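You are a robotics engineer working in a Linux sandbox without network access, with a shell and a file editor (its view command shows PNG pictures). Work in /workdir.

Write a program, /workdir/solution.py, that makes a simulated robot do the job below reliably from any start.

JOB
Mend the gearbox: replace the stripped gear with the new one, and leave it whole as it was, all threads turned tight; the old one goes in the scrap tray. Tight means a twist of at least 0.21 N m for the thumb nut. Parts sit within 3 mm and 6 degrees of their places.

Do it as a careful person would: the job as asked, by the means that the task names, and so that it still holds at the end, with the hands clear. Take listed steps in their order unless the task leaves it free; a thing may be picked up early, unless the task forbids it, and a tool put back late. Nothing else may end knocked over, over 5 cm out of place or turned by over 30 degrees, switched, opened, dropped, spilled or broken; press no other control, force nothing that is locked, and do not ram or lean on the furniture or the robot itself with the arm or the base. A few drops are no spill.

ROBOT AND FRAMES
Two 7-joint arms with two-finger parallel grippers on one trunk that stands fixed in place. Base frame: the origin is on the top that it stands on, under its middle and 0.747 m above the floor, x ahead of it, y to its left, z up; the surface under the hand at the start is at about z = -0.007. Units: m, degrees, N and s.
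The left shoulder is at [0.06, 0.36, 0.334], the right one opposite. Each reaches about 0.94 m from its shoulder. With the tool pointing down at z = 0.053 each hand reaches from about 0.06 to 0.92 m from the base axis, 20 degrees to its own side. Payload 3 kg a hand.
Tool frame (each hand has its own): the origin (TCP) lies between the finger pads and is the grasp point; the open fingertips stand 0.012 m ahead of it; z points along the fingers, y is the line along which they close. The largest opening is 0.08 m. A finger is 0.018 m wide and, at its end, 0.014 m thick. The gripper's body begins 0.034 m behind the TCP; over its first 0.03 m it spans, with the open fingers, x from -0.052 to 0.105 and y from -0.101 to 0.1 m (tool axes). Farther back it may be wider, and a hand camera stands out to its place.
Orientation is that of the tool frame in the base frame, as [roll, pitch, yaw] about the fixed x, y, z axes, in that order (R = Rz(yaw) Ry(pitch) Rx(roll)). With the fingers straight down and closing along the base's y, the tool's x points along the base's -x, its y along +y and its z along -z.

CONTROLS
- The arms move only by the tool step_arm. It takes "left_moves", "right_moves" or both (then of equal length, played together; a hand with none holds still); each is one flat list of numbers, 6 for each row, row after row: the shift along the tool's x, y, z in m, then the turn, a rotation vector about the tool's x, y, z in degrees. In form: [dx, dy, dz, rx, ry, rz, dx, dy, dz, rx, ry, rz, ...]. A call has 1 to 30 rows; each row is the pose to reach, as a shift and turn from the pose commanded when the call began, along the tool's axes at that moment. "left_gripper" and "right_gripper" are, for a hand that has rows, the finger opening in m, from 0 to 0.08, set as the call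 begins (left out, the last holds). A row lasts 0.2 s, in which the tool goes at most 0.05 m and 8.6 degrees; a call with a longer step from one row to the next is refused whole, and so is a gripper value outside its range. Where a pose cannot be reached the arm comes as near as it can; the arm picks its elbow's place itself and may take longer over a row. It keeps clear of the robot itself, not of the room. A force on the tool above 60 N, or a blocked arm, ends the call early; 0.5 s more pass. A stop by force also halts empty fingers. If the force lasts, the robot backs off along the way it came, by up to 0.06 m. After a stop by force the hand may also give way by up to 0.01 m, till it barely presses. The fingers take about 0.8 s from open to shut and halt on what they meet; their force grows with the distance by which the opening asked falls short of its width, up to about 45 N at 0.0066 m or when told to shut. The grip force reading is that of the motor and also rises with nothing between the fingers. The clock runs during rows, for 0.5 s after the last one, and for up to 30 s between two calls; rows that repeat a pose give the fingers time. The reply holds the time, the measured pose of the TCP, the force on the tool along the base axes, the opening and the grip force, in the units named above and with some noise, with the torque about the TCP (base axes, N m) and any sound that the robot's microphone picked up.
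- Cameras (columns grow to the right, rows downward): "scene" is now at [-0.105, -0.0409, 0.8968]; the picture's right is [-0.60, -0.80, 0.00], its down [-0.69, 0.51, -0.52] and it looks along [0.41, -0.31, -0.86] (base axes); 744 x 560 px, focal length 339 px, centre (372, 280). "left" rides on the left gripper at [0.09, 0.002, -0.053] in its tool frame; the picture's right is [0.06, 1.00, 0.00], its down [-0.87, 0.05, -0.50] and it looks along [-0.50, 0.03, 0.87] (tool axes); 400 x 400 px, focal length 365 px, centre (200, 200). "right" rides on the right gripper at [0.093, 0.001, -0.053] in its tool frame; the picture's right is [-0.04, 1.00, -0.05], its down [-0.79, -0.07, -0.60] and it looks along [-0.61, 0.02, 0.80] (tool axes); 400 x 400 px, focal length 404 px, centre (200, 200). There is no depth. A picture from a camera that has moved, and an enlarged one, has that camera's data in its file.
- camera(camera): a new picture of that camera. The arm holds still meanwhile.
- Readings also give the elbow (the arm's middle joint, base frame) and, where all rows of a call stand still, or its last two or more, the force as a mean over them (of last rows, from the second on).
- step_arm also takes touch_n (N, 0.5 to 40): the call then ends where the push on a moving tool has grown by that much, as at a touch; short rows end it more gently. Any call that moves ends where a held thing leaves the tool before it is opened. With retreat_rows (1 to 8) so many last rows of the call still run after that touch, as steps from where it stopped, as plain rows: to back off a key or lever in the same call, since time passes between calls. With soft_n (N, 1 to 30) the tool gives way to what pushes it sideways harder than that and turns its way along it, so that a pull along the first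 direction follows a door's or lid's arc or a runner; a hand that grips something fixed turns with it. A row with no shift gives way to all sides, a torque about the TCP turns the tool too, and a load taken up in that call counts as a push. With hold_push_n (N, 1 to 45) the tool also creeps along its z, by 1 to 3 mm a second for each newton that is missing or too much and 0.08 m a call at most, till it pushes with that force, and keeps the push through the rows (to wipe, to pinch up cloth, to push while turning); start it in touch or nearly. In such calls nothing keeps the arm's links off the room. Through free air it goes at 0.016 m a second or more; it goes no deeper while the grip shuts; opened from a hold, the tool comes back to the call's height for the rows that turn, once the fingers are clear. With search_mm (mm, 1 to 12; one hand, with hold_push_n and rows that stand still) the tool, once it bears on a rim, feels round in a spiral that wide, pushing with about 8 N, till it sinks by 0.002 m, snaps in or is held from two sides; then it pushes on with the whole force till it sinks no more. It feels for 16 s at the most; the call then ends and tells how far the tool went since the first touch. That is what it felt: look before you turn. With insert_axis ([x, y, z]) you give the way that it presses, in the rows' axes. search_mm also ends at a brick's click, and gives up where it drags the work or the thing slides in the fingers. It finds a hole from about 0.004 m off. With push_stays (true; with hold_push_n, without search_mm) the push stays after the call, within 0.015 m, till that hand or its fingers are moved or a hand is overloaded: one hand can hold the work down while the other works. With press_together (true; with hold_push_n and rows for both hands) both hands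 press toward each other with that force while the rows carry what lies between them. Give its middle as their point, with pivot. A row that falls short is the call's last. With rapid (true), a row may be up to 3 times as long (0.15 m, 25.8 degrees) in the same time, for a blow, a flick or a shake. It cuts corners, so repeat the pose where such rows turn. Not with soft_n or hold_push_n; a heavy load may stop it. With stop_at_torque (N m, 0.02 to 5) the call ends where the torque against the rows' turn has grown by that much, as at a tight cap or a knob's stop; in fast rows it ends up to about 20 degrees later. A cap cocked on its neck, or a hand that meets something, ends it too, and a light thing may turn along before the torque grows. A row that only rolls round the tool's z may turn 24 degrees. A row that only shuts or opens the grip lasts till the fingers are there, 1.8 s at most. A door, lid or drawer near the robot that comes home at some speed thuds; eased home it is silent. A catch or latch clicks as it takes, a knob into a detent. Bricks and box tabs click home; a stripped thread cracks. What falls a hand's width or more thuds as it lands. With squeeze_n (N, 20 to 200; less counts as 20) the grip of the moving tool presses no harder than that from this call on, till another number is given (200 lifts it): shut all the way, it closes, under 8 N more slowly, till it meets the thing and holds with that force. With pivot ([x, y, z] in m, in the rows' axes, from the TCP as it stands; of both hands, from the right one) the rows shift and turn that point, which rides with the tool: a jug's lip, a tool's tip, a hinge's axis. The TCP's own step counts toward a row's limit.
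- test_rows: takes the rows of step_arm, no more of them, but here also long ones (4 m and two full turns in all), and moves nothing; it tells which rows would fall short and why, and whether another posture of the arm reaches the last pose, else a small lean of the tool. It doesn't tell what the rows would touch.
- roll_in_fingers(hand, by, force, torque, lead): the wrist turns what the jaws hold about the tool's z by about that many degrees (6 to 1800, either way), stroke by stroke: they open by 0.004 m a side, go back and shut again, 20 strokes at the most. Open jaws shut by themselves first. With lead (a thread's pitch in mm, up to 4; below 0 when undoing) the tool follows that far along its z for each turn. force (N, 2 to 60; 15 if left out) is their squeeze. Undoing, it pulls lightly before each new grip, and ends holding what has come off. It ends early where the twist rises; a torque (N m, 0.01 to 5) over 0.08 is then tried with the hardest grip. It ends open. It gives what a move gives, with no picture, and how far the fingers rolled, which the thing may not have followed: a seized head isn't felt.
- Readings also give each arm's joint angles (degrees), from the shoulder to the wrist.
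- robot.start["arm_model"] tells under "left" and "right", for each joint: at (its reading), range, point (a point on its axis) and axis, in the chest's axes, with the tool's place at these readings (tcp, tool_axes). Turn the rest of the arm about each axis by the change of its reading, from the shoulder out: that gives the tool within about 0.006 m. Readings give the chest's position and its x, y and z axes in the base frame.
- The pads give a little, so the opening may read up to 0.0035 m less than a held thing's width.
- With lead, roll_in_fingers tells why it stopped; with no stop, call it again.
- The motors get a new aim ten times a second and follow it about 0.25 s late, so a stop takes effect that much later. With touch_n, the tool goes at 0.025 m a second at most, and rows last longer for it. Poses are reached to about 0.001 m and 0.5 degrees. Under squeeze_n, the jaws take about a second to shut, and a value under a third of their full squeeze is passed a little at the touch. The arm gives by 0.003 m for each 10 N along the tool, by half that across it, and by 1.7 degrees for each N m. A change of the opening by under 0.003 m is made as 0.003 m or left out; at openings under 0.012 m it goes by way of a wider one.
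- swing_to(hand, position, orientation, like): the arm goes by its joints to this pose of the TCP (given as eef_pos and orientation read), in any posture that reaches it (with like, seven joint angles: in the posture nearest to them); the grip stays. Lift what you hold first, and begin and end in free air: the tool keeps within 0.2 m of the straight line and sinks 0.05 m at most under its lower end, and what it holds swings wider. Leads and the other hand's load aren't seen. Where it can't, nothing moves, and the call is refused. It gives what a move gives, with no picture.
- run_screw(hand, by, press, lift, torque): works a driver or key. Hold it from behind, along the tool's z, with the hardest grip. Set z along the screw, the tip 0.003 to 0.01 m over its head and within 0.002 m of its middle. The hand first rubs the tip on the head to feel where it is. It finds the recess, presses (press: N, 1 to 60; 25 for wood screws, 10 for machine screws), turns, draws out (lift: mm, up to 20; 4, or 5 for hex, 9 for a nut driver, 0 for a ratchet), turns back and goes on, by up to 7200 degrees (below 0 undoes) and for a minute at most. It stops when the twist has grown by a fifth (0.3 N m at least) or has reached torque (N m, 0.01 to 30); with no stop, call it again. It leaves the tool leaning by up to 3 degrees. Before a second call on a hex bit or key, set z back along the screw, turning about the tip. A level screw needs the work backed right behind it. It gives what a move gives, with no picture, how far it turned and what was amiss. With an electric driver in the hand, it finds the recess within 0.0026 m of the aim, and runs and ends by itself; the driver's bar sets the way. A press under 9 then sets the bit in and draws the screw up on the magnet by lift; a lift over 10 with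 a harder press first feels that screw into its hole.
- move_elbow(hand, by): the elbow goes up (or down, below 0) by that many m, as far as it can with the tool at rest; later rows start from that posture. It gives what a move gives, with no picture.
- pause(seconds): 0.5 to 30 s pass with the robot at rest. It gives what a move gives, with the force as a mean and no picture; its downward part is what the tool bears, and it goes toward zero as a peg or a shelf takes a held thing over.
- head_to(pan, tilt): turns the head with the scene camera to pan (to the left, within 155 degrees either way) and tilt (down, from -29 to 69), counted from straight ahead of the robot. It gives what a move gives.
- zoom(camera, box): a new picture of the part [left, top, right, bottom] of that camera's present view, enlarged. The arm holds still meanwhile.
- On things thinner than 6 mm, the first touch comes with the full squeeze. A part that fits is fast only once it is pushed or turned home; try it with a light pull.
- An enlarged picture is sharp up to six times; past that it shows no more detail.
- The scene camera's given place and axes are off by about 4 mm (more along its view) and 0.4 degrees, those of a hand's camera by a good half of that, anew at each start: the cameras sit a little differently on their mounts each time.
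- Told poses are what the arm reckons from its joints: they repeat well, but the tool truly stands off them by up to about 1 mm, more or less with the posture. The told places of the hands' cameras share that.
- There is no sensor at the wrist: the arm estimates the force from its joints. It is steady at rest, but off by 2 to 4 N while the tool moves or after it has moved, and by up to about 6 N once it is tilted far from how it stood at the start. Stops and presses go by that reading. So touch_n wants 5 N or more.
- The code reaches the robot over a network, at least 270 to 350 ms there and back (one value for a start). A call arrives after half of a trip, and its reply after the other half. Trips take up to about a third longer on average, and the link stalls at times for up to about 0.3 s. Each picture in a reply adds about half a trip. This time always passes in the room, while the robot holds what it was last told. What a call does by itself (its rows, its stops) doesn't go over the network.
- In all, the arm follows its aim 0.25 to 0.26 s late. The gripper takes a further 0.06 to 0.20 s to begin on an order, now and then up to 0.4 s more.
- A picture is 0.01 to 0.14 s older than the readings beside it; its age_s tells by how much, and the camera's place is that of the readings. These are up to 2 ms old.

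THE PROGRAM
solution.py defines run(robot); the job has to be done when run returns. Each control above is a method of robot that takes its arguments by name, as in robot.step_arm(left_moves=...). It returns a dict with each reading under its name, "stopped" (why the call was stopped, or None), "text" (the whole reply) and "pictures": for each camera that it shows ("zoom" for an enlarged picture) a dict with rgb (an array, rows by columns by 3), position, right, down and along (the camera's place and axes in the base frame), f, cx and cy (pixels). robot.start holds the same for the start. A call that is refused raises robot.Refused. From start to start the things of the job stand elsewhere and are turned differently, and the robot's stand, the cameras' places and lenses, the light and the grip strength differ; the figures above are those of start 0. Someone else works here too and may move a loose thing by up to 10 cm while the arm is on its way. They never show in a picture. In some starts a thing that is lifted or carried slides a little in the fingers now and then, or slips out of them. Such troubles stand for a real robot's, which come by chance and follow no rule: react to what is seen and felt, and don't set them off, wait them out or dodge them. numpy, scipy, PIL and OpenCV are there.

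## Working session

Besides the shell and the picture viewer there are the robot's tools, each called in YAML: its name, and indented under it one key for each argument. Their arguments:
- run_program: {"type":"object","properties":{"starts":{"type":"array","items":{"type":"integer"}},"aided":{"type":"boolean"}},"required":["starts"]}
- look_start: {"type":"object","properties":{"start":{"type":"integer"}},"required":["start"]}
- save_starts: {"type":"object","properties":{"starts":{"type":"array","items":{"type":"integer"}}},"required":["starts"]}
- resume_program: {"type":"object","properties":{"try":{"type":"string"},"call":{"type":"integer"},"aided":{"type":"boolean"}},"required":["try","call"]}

Start 0 reads:
t: 0.0
left_eef_pos: [0.4806, -0.0682, 0.3536]
left_orientation: [-180.0, 0.0, 180.0]
left_ft_force: [0.0, -0.1, 0.0]
left_ft_torque: [0.01, 0.0, 0.0]
left_opening: 0.08
left_grasp_force: 0.1
left_joint angles: [-7.6, 14.4, 57.9, 104.6, -13.1, 68.1, 54.4]
left_elbow: [0.1892, 0.3069, 0.629]
right_eef_pos: [0.3638, -0.4608, 0.2957]
right_orientation: [180.0, 0.0, -179.9]
right_ft_force: [-0.1, 0.1, 0.0]
right_ft_torque: [-0.02, 0.01, 0.03]
right_opening: 0.08
right_grasp_force: 0.0
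right_joint angles: [-21.4, -40.0, 3.1, 160.9, 2.3, 59.1, -20.3]
right_elbow: [-0.069, -0.3051, 0.629]
chest position: [-0.0001, -0.0001, 0.3339]
chest axes: [[1.0, 0.0002, 0.0], [-0.0002, 1.0, 0.0], [0.0, 0.0, 1.0]]
head pan, tilt: [-36.6, 58.9]
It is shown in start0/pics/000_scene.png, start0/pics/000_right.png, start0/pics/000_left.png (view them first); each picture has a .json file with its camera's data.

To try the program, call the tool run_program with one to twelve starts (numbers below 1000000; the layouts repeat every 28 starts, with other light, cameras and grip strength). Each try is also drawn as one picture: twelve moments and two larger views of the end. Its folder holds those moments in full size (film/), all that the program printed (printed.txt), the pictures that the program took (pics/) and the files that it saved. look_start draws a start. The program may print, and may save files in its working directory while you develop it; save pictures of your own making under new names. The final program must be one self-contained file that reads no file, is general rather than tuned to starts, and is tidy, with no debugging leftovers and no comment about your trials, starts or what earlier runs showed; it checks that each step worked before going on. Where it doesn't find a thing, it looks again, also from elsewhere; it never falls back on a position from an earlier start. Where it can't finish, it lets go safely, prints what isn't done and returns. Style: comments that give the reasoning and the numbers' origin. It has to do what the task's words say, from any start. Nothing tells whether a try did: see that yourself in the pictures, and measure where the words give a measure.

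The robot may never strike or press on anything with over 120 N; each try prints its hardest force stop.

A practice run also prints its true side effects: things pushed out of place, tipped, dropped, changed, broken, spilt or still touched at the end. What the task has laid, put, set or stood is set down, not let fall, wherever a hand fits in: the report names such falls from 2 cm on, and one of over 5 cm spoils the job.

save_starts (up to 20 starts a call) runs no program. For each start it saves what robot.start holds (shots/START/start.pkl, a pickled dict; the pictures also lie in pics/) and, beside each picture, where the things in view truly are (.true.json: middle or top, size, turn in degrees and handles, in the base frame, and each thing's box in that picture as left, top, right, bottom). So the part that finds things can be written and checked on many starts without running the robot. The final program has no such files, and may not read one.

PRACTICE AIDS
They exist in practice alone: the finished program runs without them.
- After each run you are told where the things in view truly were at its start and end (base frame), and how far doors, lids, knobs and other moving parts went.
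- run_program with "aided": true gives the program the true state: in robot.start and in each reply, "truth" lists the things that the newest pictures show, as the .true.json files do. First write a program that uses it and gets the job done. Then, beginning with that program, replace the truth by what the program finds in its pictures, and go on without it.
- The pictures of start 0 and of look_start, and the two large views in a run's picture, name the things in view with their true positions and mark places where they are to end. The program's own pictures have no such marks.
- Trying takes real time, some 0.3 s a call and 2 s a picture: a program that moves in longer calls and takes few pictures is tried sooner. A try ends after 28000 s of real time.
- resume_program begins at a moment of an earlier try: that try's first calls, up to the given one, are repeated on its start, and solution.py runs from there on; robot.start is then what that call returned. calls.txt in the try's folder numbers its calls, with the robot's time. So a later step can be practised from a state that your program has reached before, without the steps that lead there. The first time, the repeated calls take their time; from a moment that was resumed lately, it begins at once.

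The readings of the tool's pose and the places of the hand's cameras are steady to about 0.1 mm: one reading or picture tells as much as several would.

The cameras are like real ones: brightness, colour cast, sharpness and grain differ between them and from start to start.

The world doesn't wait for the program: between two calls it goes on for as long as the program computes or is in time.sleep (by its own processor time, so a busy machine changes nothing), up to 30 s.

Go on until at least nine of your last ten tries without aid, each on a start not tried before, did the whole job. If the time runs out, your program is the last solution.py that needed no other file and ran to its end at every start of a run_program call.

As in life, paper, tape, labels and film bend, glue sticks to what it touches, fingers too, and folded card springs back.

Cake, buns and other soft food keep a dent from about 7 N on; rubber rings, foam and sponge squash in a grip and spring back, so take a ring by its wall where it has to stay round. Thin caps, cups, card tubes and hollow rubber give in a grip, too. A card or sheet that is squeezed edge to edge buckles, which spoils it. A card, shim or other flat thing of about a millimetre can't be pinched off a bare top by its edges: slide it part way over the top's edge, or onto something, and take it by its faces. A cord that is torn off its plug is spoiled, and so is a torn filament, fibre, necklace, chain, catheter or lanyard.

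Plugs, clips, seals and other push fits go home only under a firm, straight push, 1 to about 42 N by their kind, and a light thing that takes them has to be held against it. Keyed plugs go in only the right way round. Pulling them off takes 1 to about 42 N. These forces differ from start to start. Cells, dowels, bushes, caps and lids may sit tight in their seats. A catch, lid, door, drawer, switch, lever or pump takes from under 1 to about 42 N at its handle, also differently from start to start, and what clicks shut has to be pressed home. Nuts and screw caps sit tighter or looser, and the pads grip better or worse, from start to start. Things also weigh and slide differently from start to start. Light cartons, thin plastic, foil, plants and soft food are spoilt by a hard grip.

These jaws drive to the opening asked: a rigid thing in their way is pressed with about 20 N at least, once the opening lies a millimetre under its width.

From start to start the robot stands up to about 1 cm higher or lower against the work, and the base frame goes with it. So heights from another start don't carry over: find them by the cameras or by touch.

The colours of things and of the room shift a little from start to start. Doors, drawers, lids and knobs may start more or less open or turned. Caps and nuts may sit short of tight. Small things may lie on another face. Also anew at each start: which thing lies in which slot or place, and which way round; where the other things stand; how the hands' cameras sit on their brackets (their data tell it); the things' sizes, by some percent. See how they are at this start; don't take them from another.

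```bash
cd /workdir; ls -laR . | head -50; cat start0/pics/*.json; nproc; python3 -V
```

```text
.:
total 16
drwxr-xr-x  4 agent agent 4096 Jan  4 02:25 .
drwxr-xr-x 22 root  root  4096 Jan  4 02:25 ..
drwxr-xr-x  2 agent agent 4096 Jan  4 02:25 pics
drwxr-xr-x  3 agent agent 4096 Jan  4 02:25 start0

./pics:
total 8
drwxr-xr-x 2 agent agent 4096 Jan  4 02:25 .
drwxr-xr-x 4 agent agent 4096 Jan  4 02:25 ..

./start0:
total 12
drwxr-xr-x 3 agent agent 4096 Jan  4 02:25 .
drwxr-xr-x 4 agent agent 4096 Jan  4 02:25 ..
drwxr-xr-x 2 agent agent 4096 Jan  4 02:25 pics

./start0/pics:
total 1068
drwxr-xr-x 2 agent agent   4096 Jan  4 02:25 .
drwxr-xr-x 3 agent agent   4096 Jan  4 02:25 ..
-rw-r--r-- 1 agent agent    199 Jan  1  1970 000_left.json
-rw-r--r-- 1 agent agent 210266 Jan  1  1970 000_left.png
-rw-r--r-- 1 agent agent    197 Jan  1  1970 000_right.json
-rw-r--r-- 1 agent agent 239741 Jan  1  1970 000_right.png
-rw-r--r-- 1 agent agent    198 Jan  1  1970 000_scene.json
-rw-r--r-- 1 agent agent 616314 Jan  1  1970 000_scene.png
{"position": [0.3903, -0.0661, 0.4064], "right": [-0.0551, 0.9985, 0.0032], "down": [0.8661, 0.0462, 0.4977], "along": [0.4967, 0.0301, -0.8674], "f": 364.7, "cx": 200.0, "cy": 200.0, "age_s": 0.036}{"position": [0.2716, -0.4603, 0.3483], "right": [0.0425, 0.9977, 0.0534], "down": [0.7943, -0.0662, 0.604], "along": [0.606, 0.0168, -0.7952], "f": 404.1, "cx": 200.0, "cy": 200.0, "age_s": 0.021}{"position": [-0.105, -0.0409, 0.8968], "right": [-0.5955, -0.8033, 0.0], "down": [-0.6879, 0.51, -0.5164], "along": [0.4149, -0.3075, -0.8563], "f": 339.1, "cx": 372.0, "cy": 280.0, "age_s": 0.035}2
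Python 3.13.15
```

View /workdir/start0/pics/000_scene.png

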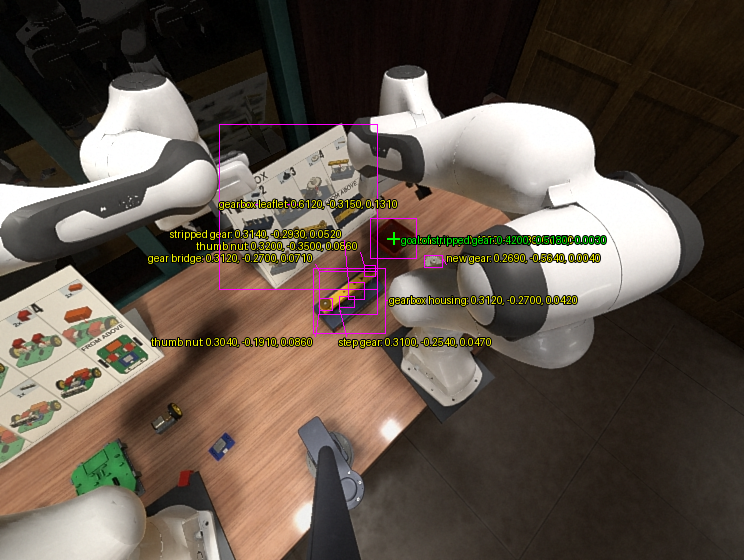

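View /workdir/start0/pics/000_right.png

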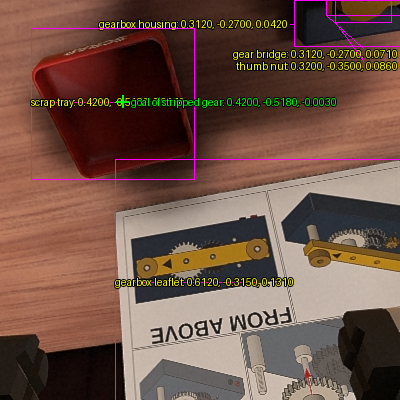

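View /workdir/start0/pics/000_left.png

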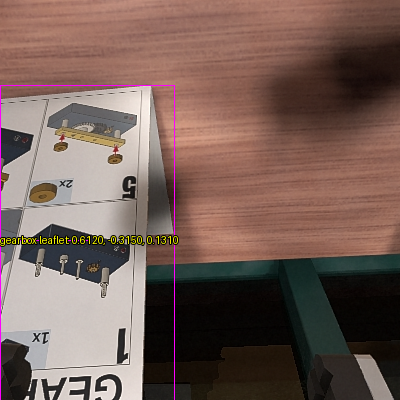

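save_starts:
  starts: [0,1,2,3,4,5,6,7,8,9,10,11,12,13]

```text
shots/0: start.pkl, pics/000_scene.true.json, pics/000_right.true.json, pics/000_left.true.json
shots/1: start.pkl, pics/000_scene.true.json, pics/000_right.true.json, pics/000_left.true.json
shots/2: start.pkl, pics/000_scene.true.json, pics/000_right.true.json, pics/000_left.true.json
shots/3: start.pkl, pics/000_scene.true.json, pics/000_right.true.json, pics/000_left.true.json
shots/4: start.pkl, pics/000_scene.true.json, pics/000_right.true.json, pics/000_left.true.json
shots/5: start.pkl, pics/000_scene.true.json, pics/000_right.true.json, pics/000_left.true.json
shots/6: start.pkl, pics/000_scene.true.json, pics/000_right.true.json, pics/000_left.true.json
shots/7: start.pkl, pics/000_scene.true.json, pics/000_right.true.json, pics/000_left.true.json
shots/8: start.pkl, pics/000_scene.true.json, pics/000_right.true.json, pics/000_left.true.json
shots/9: start.pkl, pics/000_scene.true.json, pics/000_right.true.json, pics/000_left.true.json
shots/10: start.pkl, pics/000_scene.true.json, pics/000_right.true.json, pics/000_left.true.json
shots/11: start.pkl, pics/000_scene.true.json, pics/000_right.true.json, pics/000_left.true.json
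shots/12: start.pkl, pics/000_scene.true.json, pics/000_right.true.json, pics/000_left.true.json
shots/13: start.pkl, pics/000_scene.true.json, pics/000_right.true.json, pics/000_left.true.json
```

```bash
cd /workdir; ls shots/0 shots/0/pics; cat shots/0/pics/000_scene.true.json; echo; python3 -c "
import pickle
d=pickle.load(open('shots/0/start.pkl','rb'))
for k,v in d.items():
    if k!='pictures': print(k,':',v)
for k,v in d['pictures'].items(): print(k,{a:(b if a!='rgb' else b.shape) for a,b in v.items()})
"; pip list 2>/dev/null
```

```text
shots/0:
pics
start.pkl

shots/0/pics:
000_left.json
000_left.png
000_left.true.json
000_right.json
000_right.png
000_right.true.json
000_scene.json
000_scene.png
000_scene.true.json
{"time_s": 0.0, "things": [{"name": "gearbox housing", "centre": [0.312, -0.27, 0.042], "size": [0.2, 0.095, 0.099], "yaw": -84.0, "tilt": 0, "foot_top_z": [-0.007, 0.091], "box": [313, 268, 385, 333]}, {"name": "step gear", "centre": [0.31, -0.254, 0.047], "size": [0.049, 0.05, 0.032], "yaw": -84.0, "tilt": 0, "foot_top_z": [0.031, 0.063], "box": [339, 296, 354, 307]}, {"name": "new gear", "centre": [0.269, -0.564, 0.004], "size": [0.058, 0.058, 0.022], "yaw": 178.0, "tilt": 0, "foot_top_z": [-0.007, 0.015], "box": [424, 255, 442, 267]}, {"name": "gear bridge", "centre": [0.312, -0.27, 0.071], "size": [0.189, 0.027, 0.013], "yaw": -84.0, "tilt": 0, "foot_top_z": [0.065, 0.078], "box": [319, 271, 377, 314]}, {"name": "thumb nut", "centre": [0.304, -0.191, 0.086], "size": [0.032, 0.032, 0.017], "yaw": -84.0, "tilt": 0, "foot_top_z": [0.078, 0.094], "box": [319, 298, 332, 310]}, {"name": "thumb nut", "centre": [0.32, -0.35, 0.086], "size": [0.032, 0.032, 0.017], "yaw": -84.0, "tilt": 0, "foot_top_z": [0.078, 0.094], "box": [364, 265, 375, 276]}, {"name":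 "stripped gear", "centre": [0.314, -0.293, 0.052], "size": [0.058, 0.058, 0.022], "yaw": -84.0, "tilt": 0, "foot_top_z": [0.041, 0.063], "box": [348, 282, 364, 299]}, {"name": "scrap tray", "top": [0.42, -0.518, -0.003], "size": [0.101, 0.101], "yaw": -79.0}, {"name": "scrap tray", "centre": [0.42, -0.518, 0.007], "size": [0.112, 0.112, 0.029], "yaw": -79.0, "tilt": 0, "foot_top_z": [-0.007, 0.021], "box": [370, 218, 416, 258]}, {"name": "gearbox leaflet", "centre": [0.612, -0.315, 0.131], "size": [0.437, 0.2, 0.276], "yaw": -82.0, "tilt": 0, "foot_top_z": [-0.007, 0.269], "box": [219, 124, 377, 289]}]}
stopped : None
text : t: 0.0
left_eef_pos: [0.4806, -0.0682, 0.3536]
left_orientation: [-180.0, 0.0, 180.0]
left_ft_force: [0.0, -0.1, 0.0]
left_ft_torque: [0.01, 0.0, 0.0]
left_opening: 0.08
left_grasp_force: 0.1
left_joint angles: [-7.6, 14.4, 57.9, 104.6, -13.1, 68.1, 54.4]
left_elbow: [0.1892, 0.3069, 0.629]
right_eef_pos: [0.3638, -0.4608, 0.2957]
right_orientation: [180.0, 0.0, -179.9]
right_ft_force: [-0.1, 0.1, 0.0]
right_ft_torque: [-0.02, 0.01, 0.03]
right_opening: 0.08
right_grasp_force: 0.0
right_joint angles: [-21.4, -40.0, 3.1, 160.9, 2.3, 59.1, -20.3]
right_elbow: [-0.069, -0.3051, 0.629]
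chest position: [-0.0001, -0.0001, 0.3339]
chest axes: [[1.0, 0.0002, 0.0], [-0.0002, 1.0, 0.0], [0.0, 0.0, 1.0]]
head pan, tilt: [-36.6, 58.9]
t : 0.0
left_eef_pos : [0.4806, -0.0682, 0.3536]
left_orientation : [-180.0, 0.0, 180.0]
left_ft_force : [0.0, -0.1, 0.0]
left_ft_torque : [0.01, 0.0, 0.0]
left_opening : 0.08
left_grasp_force : 0.1
left_joint angles : [-7.6, 14.4, 57.9, 104.6, -13.1, 68.1, 54.4]
left_elbow : [0.1892, 0.3069, 0.629]
right_eef_pos : [0.3638, -0.4608, 0.2957]
right_orientation : [180.0, 0.0, -179.9]
right_ft_force : [-0.1, 0.1, 0.0]
right_ft_torque : [-0.02, 0.01, 0.03]
right_opening : 0.08
right_grasp_force : 0.0
right_joint angles : [-21.4, -40.0, 3.1, 160.9, 2.3, 59.1, -20.3]
right_elbow : [-0.069, -0.3051, 0.629]
chest position : [-0.0001, -0.0001, 0.3339]
chest axes : [[1.0, 0.0002, 0.0], [-0.0002, 1.0, 0.0], [0.0, 0.0, 1.0]]
head pan, tilt : [-36.6, 58.9]
arm_model : {'left': {'at': [-7.58, 14.39, 57.86, 104.65, -13.11, 68.05, 54.44], 'range': [[-164.0, 164.0], [-99.0, 99.0], [-164.0, 164.0], [6.0, 174.0], [-164.0, 164.0], [-33.0, 179.0], [-209.0, 119.0]], 'point': [[0.06, 0.36, 0.0], [0.06, 0.36, 0.0], [0.1379, 0.3704, 0.3061], [0.1892, 0.3067, 0.2952], [0.4292, 0.0035, 0.2266], [0.4292, 0.0035, 0.2266], [0.4805, -0.0682, 0.1197]], 'axis': [[0.0, 0.0, -1.0], [-0.1319, 0.9913, 0.0], [-0.2464, -0.0328, -0.9686], [0.7428, 0.6355, -0.2105], [-0.54, 0.7546, 0.3729], [0.8132, 0.5819, 0.0], [-0.0006, 0.0008, 1.0]], 'slides': [False, False, False, False, False, False, False], 'tcp': [0.4805, -0.0683, 0.0197], 'tool_axes': [[-1.0, -0.0005, -0.0006], [-0.0005, 1.0, -0.0008], [0.0006, -0.0008, -1.0]]}, 'right': {'at': [-21.42, -40.01, 3.06, 160.88, 2.3, 59.12, -20.31], 'range': [[-164.0, 164.0], [-99.0, 99.0], [-164.0, 164.0], [6.0, 174.0], [-164.0, 164.0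], [-33.0, 179.0], [-209.0, 119.0]], 'point': [[0.06, -0.36, 0.0], [0.06, -0.36, 0.0], [-0.1291, -0.2858, 0.2421], [-0.0688, -0.3048, 0.295], [0.2812, -0.4304, 0.1686], [0.2812, -0.4304, 0.1686], [0.3638, -0.4608, 0.0616]], 'axis': [[0.0, 0.0, 1.0], [0.3652, 0.9309, 0.0], [-0.5985, 0.2348, 0.7659], [0.3266, 0.9445, -0.0343], [0.8051, -0.297, -0.5134], [0.3462, 0.9381, 0.0002], [-0.0002, 0.0002, -1.0]], 'slides': [False, False, False, False, False, False, False], 'tcp': [0.3637, -0.4608, -0.0384], 'tool_axes': [[-1.0, -0.0008, 0.0002], [-0.0008, 1.0, 0.0002], [-0.0002, 0.0002, -1.0]]}}
scene {'position': array([-0.105 , -0.0409,  0.8968]), 'right': array([-0.5955, -0.8033,  0.    ]), 'down': array([-0.6879,  0.51  , -0.5164]), 'along': array([ 0.4149, -0.3075, -0.8563]), 'f': 339.1, 'cx': 372.0, 'cy': 280.0, 'age_s': 0.035, 'rgb': (560, 744, 3)}
right {'position': array([ 0.2716, -0.4603,  0.3483]), 'right': array([0.0425, 0.9977, 0.0534]), 'down': array([ 0.7943, -0.0662,  0.604 ]), 'along': array([ 0.606 ,  0.0168, -0.7952]), 'f': 404.1, 'cx': 200.0, 'cy': 200.0, 'age_s': 0.021, 'rgb': (400, 400, 3)}
left {'position': array([ 0.3903, -0.0661,  0.4064]), 'right': array([-0.0551,  0.9985,  0.0032]), 'down': array([0.8661, 0.0462, 0.4977]), 'along': array([ 0.4967,  0.0301, -0.8674]), 'f': 364.7, 'cx': 200.0, 'cy': 200.0, 'age_s': 0.036, 'rgb': (400, 400, 3)}
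```

save_starts:
  starts: [14,15,16,17,18,19,20,21,22,23,24,25,26,27]

```text
shots/14: start.pkl, pics/000_scene.true.json, pics/000_right.true.json, pics/000_left.true.json
shots/15: start.pkl, pics/000_scene.true.json, pics/000_right.true.json, pics/000_left.true.json
shots/16: start.pkl, pics/000_scene.true.json, pics/000_right.true.json, pics/000_left.true.json
shots/17: start.pkl, pics/000_scene.true.json, pics/000_right.true.json, pics/000_left.true.json
shots/18: start.pkl, pics/000_scene.true.json, pics/000_right.true.json, pics/000_left.true.json
shots/19: start.pkl, pics/000_scene.true.json, pics/000_right.true.json, pics/000_left.true.json
shots/20: start.pkl, pics/000_scene.true.json, pics/000_right.true.json, pics/000_left.true.json
shots/21: start.pkl, pics/000_scene.true.json, pics/000_right.true.json, pics/000_left.true.json
shots/22: start.pkl, pics/000_scene.true.json, pics/000_right.true.json, pics/000_left.true.json
shots/23: start.pkl, pics/000_scene.true.json, pics/000_right.true.json, pics/000_left.true.json
shots/24: start.pkl, pics/000_scene.true.json, pics/000_right.true.json, pics/000_left.true.json
shots/25: start.pkl, pics/000_scene.true.json, pics/000_right.true.json, pics/000_left.true.json
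shots/26: start.pkl, pics/000_scene.true.json, pics/000_right.true.json, pics/000_left.true.json
shots/27: start.pkl, pics/000_scene.true.json, pics/000_right.true.json, pics/000_left.true.json
```

```bash
cd /workdir; cat > summ.py <<'E'
import json,pickle,sys
for s in range(28):
    d=pickle.load(open(f'shots/{s}/start.pkl','rb'))
    print('---',s,'L',d['left_eef_pos'],d['left_orientation'],'R',d['right_eef_pos'],d['right_orientation'],d['head pan, tilt'],d['chest position'], d['pictures']['scene']['position'],d['pictures']['scene']['f'])
    seen={}
    for c in ['scene','left','right']:
        for t in json.load(open(f'shots/{s}/pics/000_{c}.true.json'))['things']:
            if 'centre' in t: seen[(t['name'],tuple(t['centre']))]=t
    for k,t in sorted(seen.items()): print('   ',t['name'],t['centre'],t['size'],t['yaw'],t['tilt'],t['foot_top_z'])
E
python3 summ.py
```

```text
--- 0 L [0.4806, -0.0682, 0.3536] [-180.0, 0.0, 180.0] R [0.3638, -0.4608, 0.2957] [180.0, 0.0, -179.9] [-36.6, 58.9] [-0.0001, -0.0001, 0.3339] [-0.105  -0.0409  0.8968] 339.1
    gear bridge [0.312, -0.27, 0.071] [0.189, 0.027, 0.013] -84.0 0 [0.065, 0.078]
    gearbox housing [0.312, -0.27, 0.042] [0.2, 0.095, 0.099] -84.0 0 [-0.007, 0.091]
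    gearbox leaflet [0.612, -0.315, 0.131] [0.437, 0.2, 0.276] -82.0 0 [-0.007, 0.269]
    new gear [0.269, -0.564, 0.004] [0.058, 0.058, 0.022] 178.0 0 [-0.007, 0.015]
    scrap tray [0.42, -0.518, 0.007] [0.112, 0.112, 0.029] -79.0 0 [-0.007, 0.021]
    step gear [0.31, -0.254, 0.047] [0.049, 0.05, 0.032] -84.0 0 [0.031, 0.063]
    stripped gear [0.314, -0.293, 0.052] [0.058, 0.058, 0.022] -84.0 0 [0.041, 0.063]
    thumb nut [0.304, -0.191, 0.086] [0.032, 0.032, 0.017] -84.0 0 [0.078, 0.094]
    thumb nut [0.32, -0.35, 0.086] [0.032, 0.032, 0.017] -84.0 0 [0.078, 0.094]
--- 1 L [0.612, -0.027, 0.3547] [-180.0, 0.0, -179.9] R [0.3734, -0.5761, 0.327] [179.8, -0.1, -179.9] [-19.2, 61.6] [0.0001, 0.0002, 0.334] [-0.0982 -0.0215  0.8937] 360.1
    gear bridge [0.232, -0.221, 0.071] [0.174, 0.025, 0.012] -164.0 0 [0.065, 0.077]
    gearbox housing [0.232, -0.221, 0.044] [0.184, 0.087, 0.091] -164.0 0 [-0.002, 0.089]
    gearbox leaflet [0.585, -0.063, 0.139] [0.445, 0.204, 0.281] -81.0 0 [-0.002, 0.28]
    new gear [0.377, -0.169, 0.009] [0.053, 0.054, 0.02] -55.0 0 [-0.002, 0.019]
    scrap tray [0.522, -0.417, 0.012] [0.102, 0.102, 0.027] -63.0 0 [-0.002, 0.025]
    step gear [0.246, -0.217, 0.049] [0.045, 0.046, 0.029] -164.0 0 [0.034, 0.063]
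    stripped gear [0.212, -0.226, 0.054] [0.053, 0.054, 0.02] -164.0 0 [0.043, 0.064]
    thumb nut [0.161, -0.241, 0.086] [0.029, 0.029, 0.015] 107.0 0 [0.079, 0.094]
    thumb nut [0.303, -0.201, 0.084] [0.029, 0.029, 0.015] -164.0 0 [0.077, 0.092]
--- 2 L [0.4386, 0.5092, 0.3557] [-179.9, 0.0, -180.0] R [0.5101, 0.1017, 0.2975] [180.0, 0.0, -180.0] [27.2, 58.0] [0.0, -0.0001, 0.3342] [-0.0981  0.0319  0.8979] 360.9
    gear bridge [0.28, 0.199, 0.078] [0.189, 0.027, 0.013] 35.0 0 [0.072, 0.085]
    gearbox housing [0.28, 0.199, 0.049] [0.199, 0.094, 0.099] 35.0 0 [0.0, 0.098]
    gearbox leaflet [0.298, 0.66, 0.136] [0.433, 0.199, 0.274] 39.0 0 [0.0, 0.273]
    new gear [0.481, 0.365, 0.011] [0.058, 0.058, 0.022] -62.0 0 [0.0, 0.022]
    scrap tray [0.6, 0.584, 0.014] [0.108, 0.108, 0.029] 57.0 0 [0.0, 0.028]
    step gear [0.266, 0.19, 0.054] [0.049, 0.05, 0.031] 35.0 0 [0.038, 0.07]
    stripped gear [0.298, 0.212, 0.059] [0.058, 0.058, 0.022] 35.0 0 [0.048, 0.07]
    thumb nut [0.214, 0.153, 0.095] [0.031, 0.031, 0.017] -172.0 0 [0.086, 0.103]
    thumb nut [0.345, 0.245, 0.093] [0.031, 0.031, 0.017] 35.0 0 [0.084, 0.101]
--- 3 L [0.5327, 0.0761, 0.2896] [-180.0, 0.0, -180.0] R [0.4912, -0.4584, 0.2621] [-180.0, 0.0, -180.0] [-14.2, 65.4] [0.0002, -0.0001, 0.334] [-0.1011 -0.0149  0.8895] 362.6
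    gear bridge [0.167, 0.012, 0.075] [0.183, 0.027, 0.012] -86.0 0 [0.068, 0.081]
    gearbox housing [0.167, 0.012, 0.046] [0.194, 0.092, 0.096] -86.0 0 [-0.002, 0.094]
    gearbox leaflet [0.574, -0.186, 0.129] [0.414, 0.19, 0.262] -93.0 0 [-0.002, 0.26]
    new gear [0.43, -0.182, 0.009] [0.056, 0.056, 0.021] 97.0 0 [-0.002, 0.02]
    scrap tray [0.231, -0.265, 0.012] [0.11, 0.11, 0.028] -99.0 0 [-0.002, 0.026]
    step gear [0.166, 0.028, 0.051] [0.048, 0.048, 0.031] -86.0 0 [0.036, 0.066]
    stripped gear [0.168, -0.009, 0.056] [0.056, 0.056, 0.021] -86.0 0 [0.046, 0.067]
    thumb nut [0.161, 0.09, 0.09] [0.031, 0.031, 0.016] -148.0 0 [0.082, 0.098]
    thumb nut [0.172, -0.065, 0.09] [0.031, 0.031, 0.016] 127.0 0 [0.081, 0.098]
--- 4 L [0.5076, 0.3771, 0.3316] [180.0, 0.0, 179.9] R [0.4833, -0.0436, 0.2487] [180.0, 0.0, 180.0] [-0.9, 67.3] [-0.0001, -0.0001, 0.3339] [-0.1017 -0.001   0.8875] 315.7
    gear bridge [0.289, 0.188, 0.069] [0.175, 0.025, 0.012] -144.0 0 [0.064, 0.075]
    gearbox housing [0.289, 0.188, 0.042] [0.184, 0.087, 0.091] -144.0 0 [-0.003, 0.088]
    gearbox leaflet [0.534, 0.107, 0.127] [0.414, 0.19, 0.261] -80.0 0 [-0.003, 0.258]
    new gear [0.253, -0.04, 0.007] [0.053, 0.054, 0.02] 134.0 0 [-0.003, 0.017]
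    scrap tray [0.179, -0.207, 0.01] [0.116, 0.116, 0.026] 26.0 0 [-0.003, 0.023]
    step gear [0.301, 0.196, 0.047] [0.046, 0.046, 0.029] -144.0 0 [0.033, 0.062]
    stripped gear [0.272, 0.176, 0.052] [0.053, 0.054, 0.02] -144.0 0 [0.042, 0.062]
    thumb nut [0.229, 0.144, 0.084] [0.029, 0.029, 0.016] -161.0 0 [0.076, 0.092]
    thumb nut [0.349, 0.231, 0.084] [0.029, 0.029, 0.016] 173.0 0 [0.076, 0.092]
--- 5 L [0.5666, -0.0227, 0.2668] [180.0, 0.0, -180.0] R [0.3906, -0.5157, 0.2653] [180.0, 0.0, 180.0] [-45.4, 50.2] [0.0, -0.0, 0.3339] [-0.1054 -0.0552  0.9079] 339.8
    gear bridge [0.377, -0.363, 0.07] [0.186, 0.027, 0.012] -94.0 0 [0.064, 0.077]
    gearbox housing [0.377, -0.363, 0.041] [0.196, 0.093, 0.097] -94.0 0 [-0.007, 0.09]
    gearbox leaflet [0.647, -0.418, 0.133] [0.445, 0.204, 0.281] -84.0 0 [-0.007, 0.274]Traceback (most recent call last):
  File "/workdir/summ.py", line 9, in <module>
    for k,t in sorted(seen.items()): print('   ',t['name'],t['centre'],t['size'],t['yaw'],t['tilt'],t['foot_top_z'])
                                                                       ~^^^^^^^^
KeyError: 'size'
```

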